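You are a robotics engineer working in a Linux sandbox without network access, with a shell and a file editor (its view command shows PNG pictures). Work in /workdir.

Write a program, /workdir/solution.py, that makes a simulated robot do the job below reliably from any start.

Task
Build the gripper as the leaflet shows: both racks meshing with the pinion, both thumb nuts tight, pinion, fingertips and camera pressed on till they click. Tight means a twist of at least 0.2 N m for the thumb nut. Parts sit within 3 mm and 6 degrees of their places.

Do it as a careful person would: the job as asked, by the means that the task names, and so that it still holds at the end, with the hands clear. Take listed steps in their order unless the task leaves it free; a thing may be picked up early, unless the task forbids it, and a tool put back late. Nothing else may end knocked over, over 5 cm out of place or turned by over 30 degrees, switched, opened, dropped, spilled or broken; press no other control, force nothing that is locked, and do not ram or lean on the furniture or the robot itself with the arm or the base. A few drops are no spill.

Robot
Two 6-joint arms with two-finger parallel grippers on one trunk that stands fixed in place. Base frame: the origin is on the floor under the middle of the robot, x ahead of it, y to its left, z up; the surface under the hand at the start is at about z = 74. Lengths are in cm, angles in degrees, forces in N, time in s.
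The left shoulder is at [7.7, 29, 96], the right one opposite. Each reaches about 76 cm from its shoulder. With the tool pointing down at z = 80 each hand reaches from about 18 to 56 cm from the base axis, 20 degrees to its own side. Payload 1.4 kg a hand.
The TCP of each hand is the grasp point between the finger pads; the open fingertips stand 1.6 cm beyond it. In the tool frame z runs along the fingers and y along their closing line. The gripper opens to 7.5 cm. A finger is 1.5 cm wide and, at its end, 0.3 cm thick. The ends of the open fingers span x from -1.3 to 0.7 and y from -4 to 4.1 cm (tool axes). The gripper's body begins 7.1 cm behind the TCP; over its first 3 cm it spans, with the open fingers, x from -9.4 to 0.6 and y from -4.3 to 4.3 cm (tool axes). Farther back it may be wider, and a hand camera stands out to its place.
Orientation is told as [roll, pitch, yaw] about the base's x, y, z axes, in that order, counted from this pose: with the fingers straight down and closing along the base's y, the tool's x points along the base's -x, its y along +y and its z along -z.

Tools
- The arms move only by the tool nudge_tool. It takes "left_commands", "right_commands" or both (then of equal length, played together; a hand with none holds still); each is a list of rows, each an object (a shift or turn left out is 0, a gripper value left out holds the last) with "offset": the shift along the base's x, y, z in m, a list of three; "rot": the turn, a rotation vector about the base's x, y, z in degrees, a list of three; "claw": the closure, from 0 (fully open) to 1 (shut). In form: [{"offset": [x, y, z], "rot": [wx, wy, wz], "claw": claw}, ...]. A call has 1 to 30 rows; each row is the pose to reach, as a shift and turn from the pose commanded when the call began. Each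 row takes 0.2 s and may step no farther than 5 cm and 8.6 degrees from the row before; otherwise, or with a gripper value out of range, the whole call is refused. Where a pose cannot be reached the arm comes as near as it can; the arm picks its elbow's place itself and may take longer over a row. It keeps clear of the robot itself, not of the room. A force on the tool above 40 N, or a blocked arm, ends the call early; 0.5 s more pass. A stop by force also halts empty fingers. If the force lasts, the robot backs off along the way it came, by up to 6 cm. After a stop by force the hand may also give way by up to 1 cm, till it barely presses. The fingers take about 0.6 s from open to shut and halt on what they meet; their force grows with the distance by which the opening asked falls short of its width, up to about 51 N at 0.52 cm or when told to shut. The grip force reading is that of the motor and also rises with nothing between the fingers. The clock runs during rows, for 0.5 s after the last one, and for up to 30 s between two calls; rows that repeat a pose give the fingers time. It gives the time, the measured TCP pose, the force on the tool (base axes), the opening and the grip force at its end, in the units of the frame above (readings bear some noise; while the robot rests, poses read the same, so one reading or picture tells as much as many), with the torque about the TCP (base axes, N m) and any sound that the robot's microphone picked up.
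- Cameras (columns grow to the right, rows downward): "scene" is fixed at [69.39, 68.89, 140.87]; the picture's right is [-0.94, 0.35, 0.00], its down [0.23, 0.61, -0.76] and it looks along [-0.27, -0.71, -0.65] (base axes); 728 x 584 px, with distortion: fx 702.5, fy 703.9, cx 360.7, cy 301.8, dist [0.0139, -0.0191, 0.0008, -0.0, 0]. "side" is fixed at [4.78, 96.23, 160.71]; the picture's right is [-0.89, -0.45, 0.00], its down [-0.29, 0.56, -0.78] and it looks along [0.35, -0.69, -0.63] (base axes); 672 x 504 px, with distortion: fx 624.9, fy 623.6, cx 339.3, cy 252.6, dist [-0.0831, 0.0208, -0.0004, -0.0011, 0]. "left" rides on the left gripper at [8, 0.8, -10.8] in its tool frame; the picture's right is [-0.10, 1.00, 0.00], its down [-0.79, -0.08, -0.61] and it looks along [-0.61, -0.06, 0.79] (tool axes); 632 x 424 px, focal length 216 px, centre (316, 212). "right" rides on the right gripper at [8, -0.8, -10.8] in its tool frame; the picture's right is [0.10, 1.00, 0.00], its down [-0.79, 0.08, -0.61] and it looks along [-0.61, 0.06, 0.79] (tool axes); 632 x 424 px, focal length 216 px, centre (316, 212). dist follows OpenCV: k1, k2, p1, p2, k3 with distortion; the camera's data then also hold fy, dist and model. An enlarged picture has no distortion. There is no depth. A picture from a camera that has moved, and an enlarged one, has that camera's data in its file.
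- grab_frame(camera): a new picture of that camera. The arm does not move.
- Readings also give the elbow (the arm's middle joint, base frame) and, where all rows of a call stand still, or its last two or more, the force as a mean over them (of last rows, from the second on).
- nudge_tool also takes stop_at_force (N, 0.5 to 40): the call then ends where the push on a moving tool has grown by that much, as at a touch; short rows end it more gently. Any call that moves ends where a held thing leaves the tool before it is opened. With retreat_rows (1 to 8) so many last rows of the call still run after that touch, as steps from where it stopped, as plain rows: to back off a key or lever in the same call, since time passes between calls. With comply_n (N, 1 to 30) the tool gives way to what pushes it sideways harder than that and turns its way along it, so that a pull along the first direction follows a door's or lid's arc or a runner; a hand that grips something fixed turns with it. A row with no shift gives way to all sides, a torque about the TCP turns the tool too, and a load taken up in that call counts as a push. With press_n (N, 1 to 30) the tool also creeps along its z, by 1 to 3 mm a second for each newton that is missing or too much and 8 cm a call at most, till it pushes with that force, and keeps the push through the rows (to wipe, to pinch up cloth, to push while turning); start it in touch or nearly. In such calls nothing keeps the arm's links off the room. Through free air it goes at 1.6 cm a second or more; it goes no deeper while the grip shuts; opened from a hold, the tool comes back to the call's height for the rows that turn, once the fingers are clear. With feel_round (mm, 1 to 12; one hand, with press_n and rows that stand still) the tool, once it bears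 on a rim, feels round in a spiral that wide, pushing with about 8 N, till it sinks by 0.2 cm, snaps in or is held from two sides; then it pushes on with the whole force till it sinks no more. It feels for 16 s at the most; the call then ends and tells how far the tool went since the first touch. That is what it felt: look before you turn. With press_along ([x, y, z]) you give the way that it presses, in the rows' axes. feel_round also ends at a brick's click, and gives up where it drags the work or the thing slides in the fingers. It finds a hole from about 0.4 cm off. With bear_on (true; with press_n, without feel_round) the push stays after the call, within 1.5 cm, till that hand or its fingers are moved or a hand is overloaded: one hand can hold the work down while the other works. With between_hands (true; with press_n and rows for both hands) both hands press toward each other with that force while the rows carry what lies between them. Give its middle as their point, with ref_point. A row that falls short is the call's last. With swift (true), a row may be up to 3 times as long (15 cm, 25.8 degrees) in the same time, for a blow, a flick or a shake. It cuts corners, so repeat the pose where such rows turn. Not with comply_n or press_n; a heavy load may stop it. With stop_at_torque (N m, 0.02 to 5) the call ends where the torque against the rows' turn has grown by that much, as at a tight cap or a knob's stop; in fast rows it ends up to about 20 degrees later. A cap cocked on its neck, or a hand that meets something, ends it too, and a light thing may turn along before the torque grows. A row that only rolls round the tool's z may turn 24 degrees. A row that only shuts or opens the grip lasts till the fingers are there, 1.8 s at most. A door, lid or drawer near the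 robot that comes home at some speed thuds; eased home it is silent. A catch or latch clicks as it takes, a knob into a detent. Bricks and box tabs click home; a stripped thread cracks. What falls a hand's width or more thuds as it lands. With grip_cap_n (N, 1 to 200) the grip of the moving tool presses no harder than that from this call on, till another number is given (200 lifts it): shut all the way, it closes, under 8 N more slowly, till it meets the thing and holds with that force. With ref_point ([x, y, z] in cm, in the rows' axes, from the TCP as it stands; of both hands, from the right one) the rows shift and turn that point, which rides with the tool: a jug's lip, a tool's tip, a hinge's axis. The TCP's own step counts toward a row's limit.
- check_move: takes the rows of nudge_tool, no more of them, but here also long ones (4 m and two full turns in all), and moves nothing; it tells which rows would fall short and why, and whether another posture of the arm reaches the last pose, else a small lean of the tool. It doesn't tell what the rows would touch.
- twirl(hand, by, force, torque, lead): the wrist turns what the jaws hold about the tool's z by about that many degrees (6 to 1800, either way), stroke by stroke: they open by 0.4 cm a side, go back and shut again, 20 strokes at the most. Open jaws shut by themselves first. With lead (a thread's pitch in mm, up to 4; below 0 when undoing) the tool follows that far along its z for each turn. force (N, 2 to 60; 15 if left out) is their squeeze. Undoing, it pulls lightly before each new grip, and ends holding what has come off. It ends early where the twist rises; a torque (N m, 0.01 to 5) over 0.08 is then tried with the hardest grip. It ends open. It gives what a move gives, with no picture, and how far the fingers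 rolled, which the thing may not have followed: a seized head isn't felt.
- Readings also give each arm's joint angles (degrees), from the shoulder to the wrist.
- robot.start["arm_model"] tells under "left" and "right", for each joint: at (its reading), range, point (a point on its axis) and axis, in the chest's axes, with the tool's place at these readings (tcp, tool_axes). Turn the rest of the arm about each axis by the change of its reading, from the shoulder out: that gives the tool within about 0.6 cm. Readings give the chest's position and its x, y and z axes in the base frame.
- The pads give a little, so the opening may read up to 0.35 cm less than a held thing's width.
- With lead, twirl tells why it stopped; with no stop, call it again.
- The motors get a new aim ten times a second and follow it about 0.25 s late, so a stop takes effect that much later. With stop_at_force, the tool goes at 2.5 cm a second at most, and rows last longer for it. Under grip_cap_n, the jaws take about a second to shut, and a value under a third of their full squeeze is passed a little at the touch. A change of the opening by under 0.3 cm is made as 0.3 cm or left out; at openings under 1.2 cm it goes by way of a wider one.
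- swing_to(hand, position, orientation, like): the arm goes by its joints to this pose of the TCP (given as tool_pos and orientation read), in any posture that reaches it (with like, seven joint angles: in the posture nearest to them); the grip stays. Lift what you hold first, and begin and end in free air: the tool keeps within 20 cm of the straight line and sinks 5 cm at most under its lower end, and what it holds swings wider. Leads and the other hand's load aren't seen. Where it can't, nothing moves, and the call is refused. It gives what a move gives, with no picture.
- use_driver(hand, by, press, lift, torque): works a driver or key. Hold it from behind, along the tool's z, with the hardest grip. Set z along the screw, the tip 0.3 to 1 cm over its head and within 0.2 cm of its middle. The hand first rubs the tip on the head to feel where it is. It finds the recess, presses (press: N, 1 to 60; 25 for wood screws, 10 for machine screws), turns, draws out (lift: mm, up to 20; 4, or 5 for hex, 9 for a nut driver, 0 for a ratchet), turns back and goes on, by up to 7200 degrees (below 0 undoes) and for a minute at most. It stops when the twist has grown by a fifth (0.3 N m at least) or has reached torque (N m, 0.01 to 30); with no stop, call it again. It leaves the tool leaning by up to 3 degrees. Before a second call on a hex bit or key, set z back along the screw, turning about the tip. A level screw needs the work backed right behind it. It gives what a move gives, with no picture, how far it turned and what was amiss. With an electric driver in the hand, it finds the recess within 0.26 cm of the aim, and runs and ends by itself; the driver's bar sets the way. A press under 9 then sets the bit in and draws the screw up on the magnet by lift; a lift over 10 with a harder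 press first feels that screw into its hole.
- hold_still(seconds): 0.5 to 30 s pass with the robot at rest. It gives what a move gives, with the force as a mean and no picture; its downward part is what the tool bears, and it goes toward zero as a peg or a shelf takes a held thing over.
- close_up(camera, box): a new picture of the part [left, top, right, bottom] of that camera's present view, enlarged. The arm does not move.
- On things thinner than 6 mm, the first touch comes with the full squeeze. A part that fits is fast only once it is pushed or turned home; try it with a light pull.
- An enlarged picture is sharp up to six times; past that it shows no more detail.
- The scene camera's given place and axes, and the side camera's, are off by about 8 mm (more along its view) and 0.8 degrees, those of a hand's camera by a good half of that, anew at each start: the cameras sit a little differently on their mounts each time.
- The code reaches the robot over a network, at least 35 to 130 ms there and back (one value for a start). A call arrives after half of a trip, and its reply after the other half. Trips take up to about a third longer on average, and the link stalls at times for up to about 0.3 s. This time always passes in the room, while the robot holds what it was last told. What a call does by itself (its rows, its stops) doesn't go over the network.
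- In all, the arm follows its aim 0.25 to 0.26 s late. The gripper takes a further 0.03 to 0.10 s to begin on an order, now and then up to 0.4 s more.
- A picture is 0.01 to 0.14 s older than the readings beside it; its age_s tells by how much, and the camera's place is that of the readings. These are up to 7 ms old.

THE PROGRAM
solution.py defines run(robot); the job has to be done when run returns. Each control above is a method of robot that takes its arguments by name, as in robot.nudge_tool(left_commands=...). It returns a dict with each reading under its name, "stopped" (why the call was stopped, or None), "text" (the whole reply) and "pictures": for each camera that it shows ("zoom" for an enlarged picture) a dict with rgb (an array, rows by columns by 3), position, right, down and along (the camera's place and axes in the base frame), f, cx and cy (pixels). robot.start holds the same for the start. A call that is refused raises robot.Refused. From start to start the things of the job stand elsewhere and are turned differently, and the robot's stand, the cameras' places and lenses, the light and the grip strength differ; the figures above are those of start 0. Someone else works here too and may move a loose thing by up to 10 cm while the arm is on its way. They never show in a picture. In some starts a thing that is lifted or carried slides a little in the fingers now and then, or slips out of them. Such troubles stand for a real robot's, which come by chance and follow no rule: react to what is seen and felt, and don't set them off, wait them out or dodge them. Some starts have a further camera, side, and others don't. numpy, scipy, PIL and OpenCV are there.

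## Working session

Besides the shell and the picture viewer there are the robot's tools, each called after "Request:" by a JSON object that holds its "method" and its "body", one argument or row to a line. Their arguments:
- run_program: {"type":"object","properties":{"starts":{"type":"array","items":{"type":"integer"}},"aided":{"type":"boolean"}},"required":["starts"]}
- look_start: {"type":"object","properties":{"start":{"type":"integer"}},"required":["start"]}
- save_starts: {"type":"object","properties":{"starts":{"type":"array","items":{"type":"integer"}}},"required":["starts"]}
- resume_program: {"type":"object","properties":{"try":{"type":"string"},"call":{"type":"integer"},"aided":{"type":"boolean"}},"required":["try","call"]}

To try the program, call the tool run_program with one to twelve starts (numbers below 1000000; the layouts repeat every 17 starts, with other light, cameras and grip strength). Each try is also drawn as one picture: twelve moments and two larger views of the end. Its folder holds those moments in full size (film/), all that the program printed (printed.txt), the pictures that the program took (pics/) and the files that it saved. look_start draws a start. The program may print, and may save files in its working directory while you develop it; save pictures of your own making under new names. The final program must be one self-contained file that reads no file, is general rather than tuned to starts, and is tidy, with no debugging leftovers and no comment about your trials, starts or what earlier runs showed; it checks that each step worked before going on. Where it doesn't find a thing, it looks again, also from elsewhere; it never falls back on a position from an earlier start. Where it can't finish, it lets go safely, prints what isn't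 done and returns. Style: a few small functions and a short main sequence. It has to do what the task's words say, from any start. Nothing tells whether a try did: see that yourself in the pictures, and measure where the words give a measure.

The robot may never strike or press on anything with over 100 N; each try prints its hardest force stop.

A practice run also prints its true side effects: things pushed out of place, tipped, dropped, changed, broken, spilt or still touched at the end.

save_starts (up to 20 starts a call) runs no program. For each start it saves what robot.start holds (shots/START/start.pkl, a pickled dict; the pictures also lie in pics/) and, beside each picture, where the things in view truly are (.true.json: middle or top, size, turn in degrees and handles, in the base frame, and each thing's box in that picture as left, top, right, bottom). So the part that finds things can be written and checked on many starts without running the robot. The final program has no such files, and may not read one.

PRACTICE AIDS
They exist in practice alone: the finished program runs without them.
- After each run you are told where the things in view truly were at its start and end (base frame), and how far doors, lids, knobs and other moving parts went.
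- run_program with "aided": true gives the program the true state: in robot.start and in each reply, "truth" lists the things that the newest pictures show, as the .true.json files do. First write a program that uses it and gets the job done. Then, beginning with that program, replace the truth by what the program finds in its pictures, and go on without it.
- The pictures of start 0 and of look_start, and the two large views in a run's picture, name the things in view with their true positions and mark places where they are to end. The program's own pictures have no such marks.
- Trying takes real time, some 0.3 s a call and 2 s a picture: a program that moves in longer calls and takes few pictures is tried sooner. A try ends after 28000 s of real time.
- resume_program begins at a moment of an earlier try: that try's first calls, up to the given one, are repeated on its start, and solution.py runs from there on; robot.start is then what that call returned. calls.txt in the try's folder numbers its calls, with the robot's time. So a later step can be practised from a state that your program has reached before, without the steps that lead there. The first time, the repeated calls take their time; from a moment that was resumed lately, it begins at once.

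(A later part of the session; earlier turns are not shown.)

View /workdir/runs/050_start130/film.png

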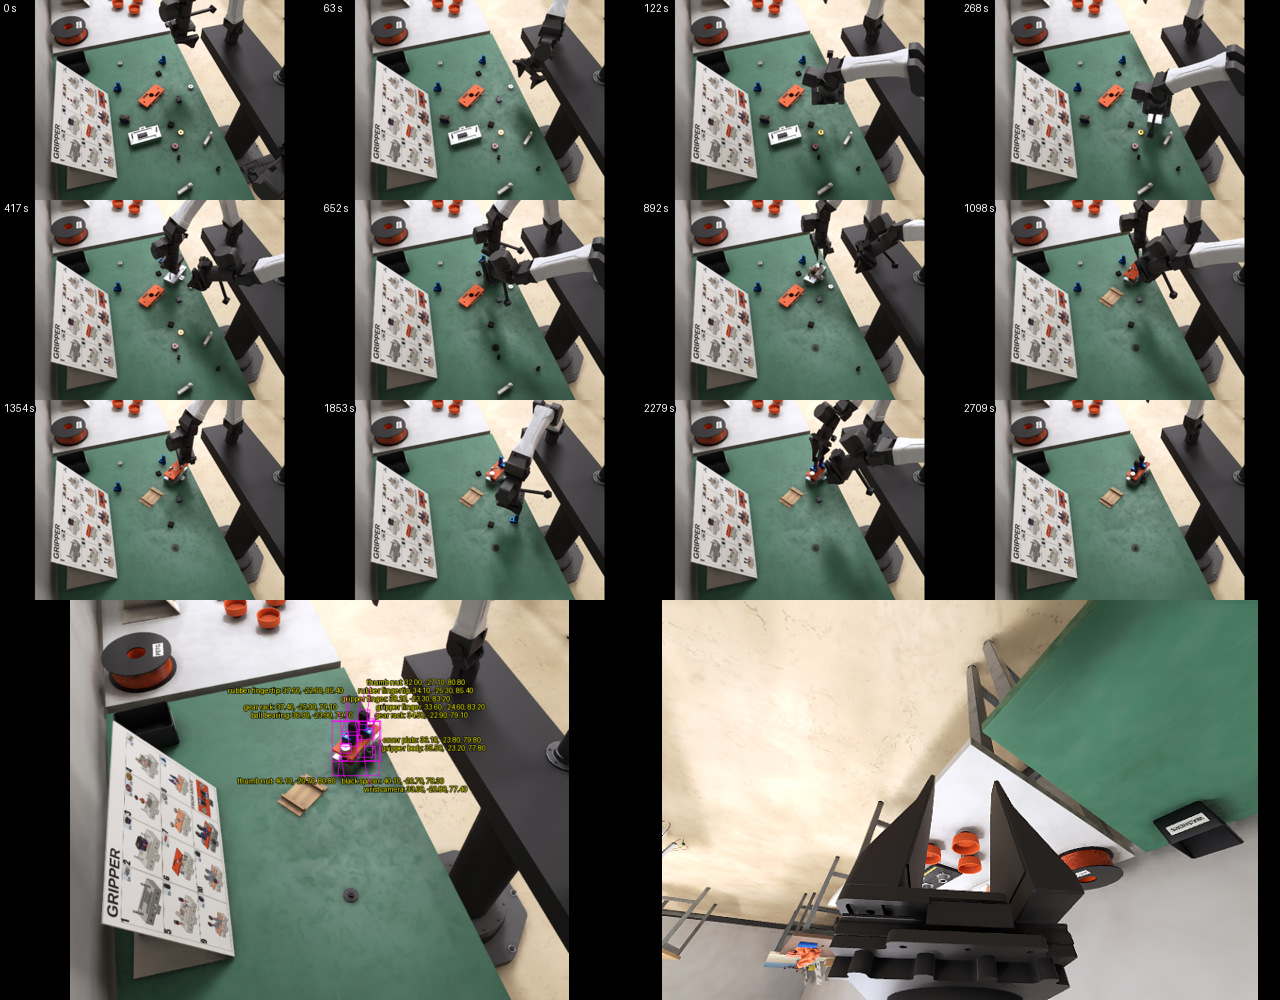

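```bash
cd /workdir && for d in runs/050_*; do echo $d grab=$(grep -c grab_frame $d/calls.txt) swing=$(grep -c swing_to $d/calls.txt) other=$(grep -v -E "^[0-9]+ [0-9.]+ s (close_up|nudge_tool|grab_frame|swing_to)$" $d/calls.txt | wc -l) pics=$(ls $d/pics | wc -l); grep grab_frame $d/calls.txt | tail -n +9 | awk '{printf "%s(%ss) ",$1,$2}'; echo; done; ls runs/050_start130/pics | tail -12; grep -h -v -E "^[0-9]+ [0-9.]+ s (close_up|nudge_tool|grab_frame|swing_to)$" runs/050_*/calls.txt | head
```

```text
runs/050_start126 grab=8 swing=15 other=0 pics=1008

runs/050_start127 grab=8 swing=15 other=0 pics=1036

runs/050_start128 grab=8 swing=15 other=0 pics=1016

runs/050_start129 grab=10 swing=15 other=0 pics=1010
1443(2075.7s) 1445(2080.5s) 
runs/050_start130 grab=10 swing=16 other=0 pics=1318
1772(2365.4s) 1777(2383.4s) 
runs/050_start131 grab=10 swing=15 other=0 pics=1078
1540(2149.1s) 1542(2153.6s) 
runs/050_start132 grab=8 swing=15 other=0 pics=1000

runs/050_start133 grab=12 swing=16 other=0 pics=1094
633(908.2s) 638(924.2s) 1027(1422.5s) 1029(1425.7s) 
runs/050_start134 grab=10 swing=15 other=0 pics=1022
618(789.9s) 623(806.2s) 
runs/050_start135 grab=10 swing=15 other=0 pics=1110
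1644(2272.0s) 1646(2276.6s) 
runs/050_start136 grab=10 swing=15 other=0 pics=1034
479(830.3s) 484(848.2s) 
runs/050_start137 grab=10 swing=15 other=0 pics=1008
1448(1989.6s) 1450(1993.3s) 
929_zoom.json
929_zoom.png
942_zoom.json
942_zoom.png
955_zoom.json
955_zoom.png
967_zoom.json
967_zoom.png
979_zoom.json
979_zoom.png
991_zoom.json
991_zoom.png
```

```bash
cd /workdir && cat > dev/m2.py <<'E'
import sys,glob,os,cv2,numpy as np
def pics(run):
    return sorted((int(os.path.basename(p).split('_')[0]),p) for p in glob.glob(f'runs/{run}/pics/*.png'))
rows=[]
for spec in sys.argv[1:]:
    run,call=spec.split(':');call=int(call)
    P=pics(run)
    sel=[p for p in P if p[0]<call][-3:]+[p for p in P if p[0]>=call][:3]
    row=[]
    for n,p in sel:
        im=cv2.resize(cv2.imread(p),(300,200));cv2.putText(im,f'{run[-3:]} {n}',(4,16),0,0.55,(0,255,255),2);row.append(im)
    rows.append(np.hstack(row))
cv2.imwrite('dev/m.png',np.vstack(rows))
E
python3 dev/m2.py 050_start129:1443 050_start130:1772 050_start131:1540 050_start133:633 050_start133:1027 050_start134:618 050_start135:1644 050_start136:479 050_start137:1448
```

```text
(no output)
```

View /workdir/dev/m.png

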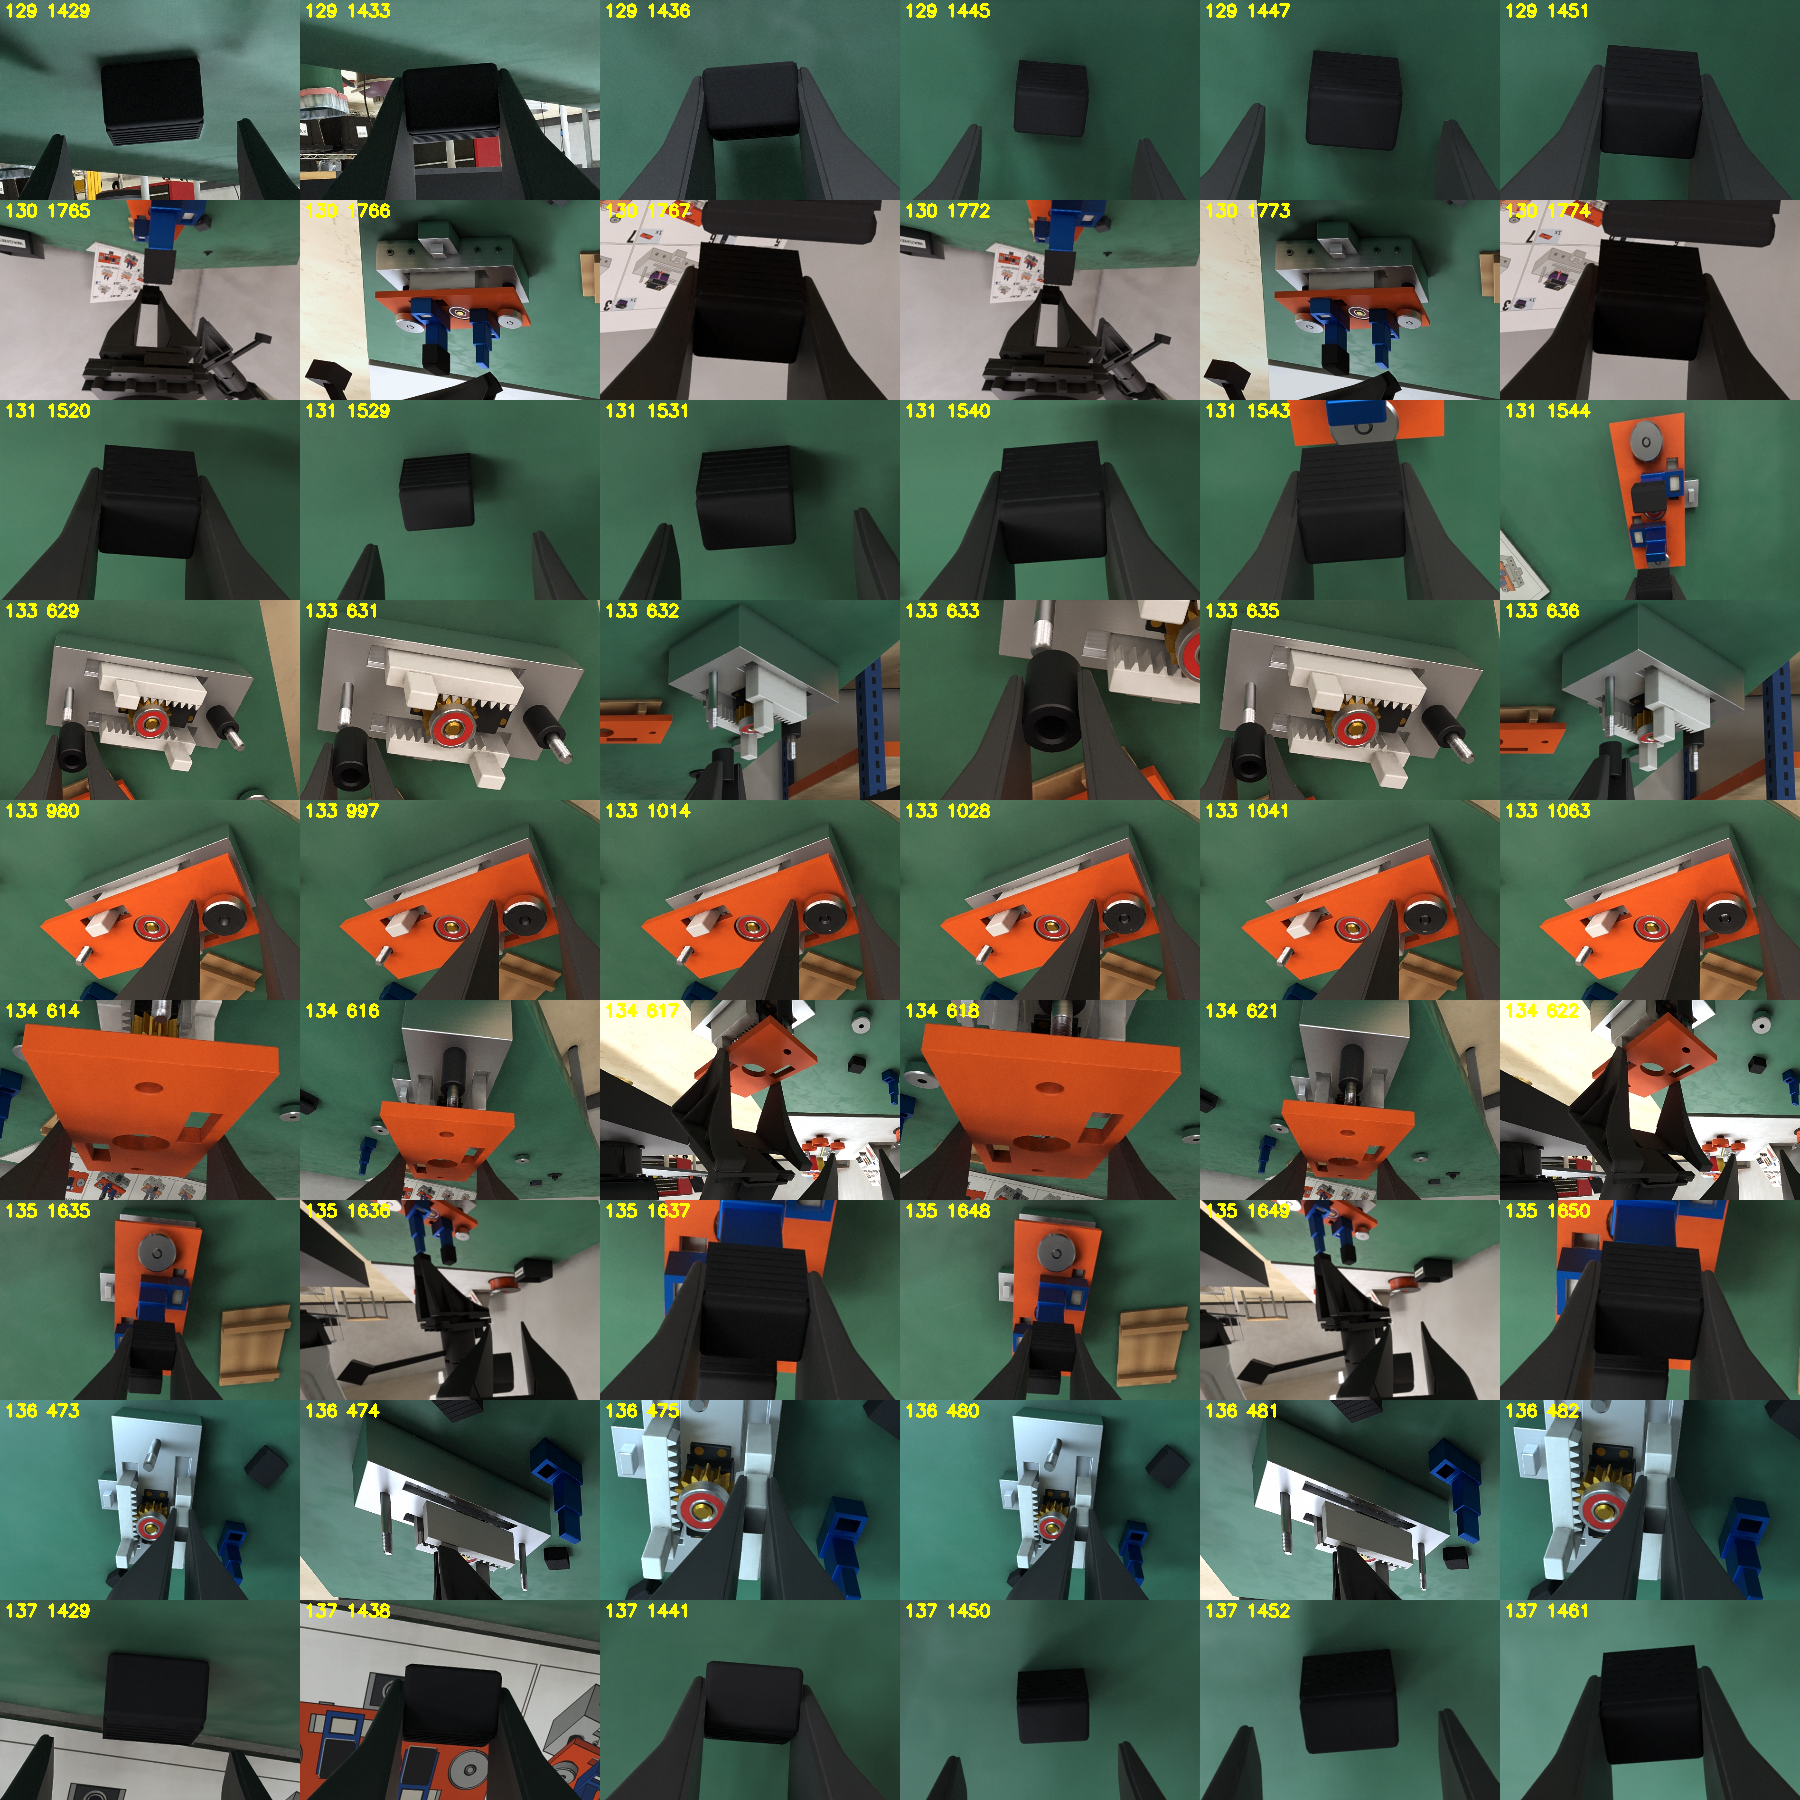

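```bash
cd /workdir && cat > dev/m2.py <<'E'
import sys,glob,os,cv2,numpy as np
def pics(run):
    return sorted((int(os.path.basename(p).split('_')[0]),p) for p in glob.glob(f'{run}/pics/*.png'))
rows=[]
for run in sorted(glob.glob(f'runs/{sys.argv[1]}_*')):
    P=pics(run)
    whole=[i for i,(n,p) in enumerate(P) if 'zoom' not in p and n>0][8:]
    firsts=[i for i in whole if i-1 not in whole]
    for i in firsts:
        row=[]
        for n,p in (P[i-3:i+4]+[P[-1]]*7)[:7]:
            im=cv2.resize(cv2.imread(p),(270,180));cv2.putText(im,f'{run[-3:]} {n}',(4,16),0,0.55,(0,255,255),2);row.append(im)
        rows.append(np.hstack(row))
cv2.imwrite('dev/m.png',np.vstack(rows))
E
python3 dev/m2.py 050
```

```text
(no output)
```

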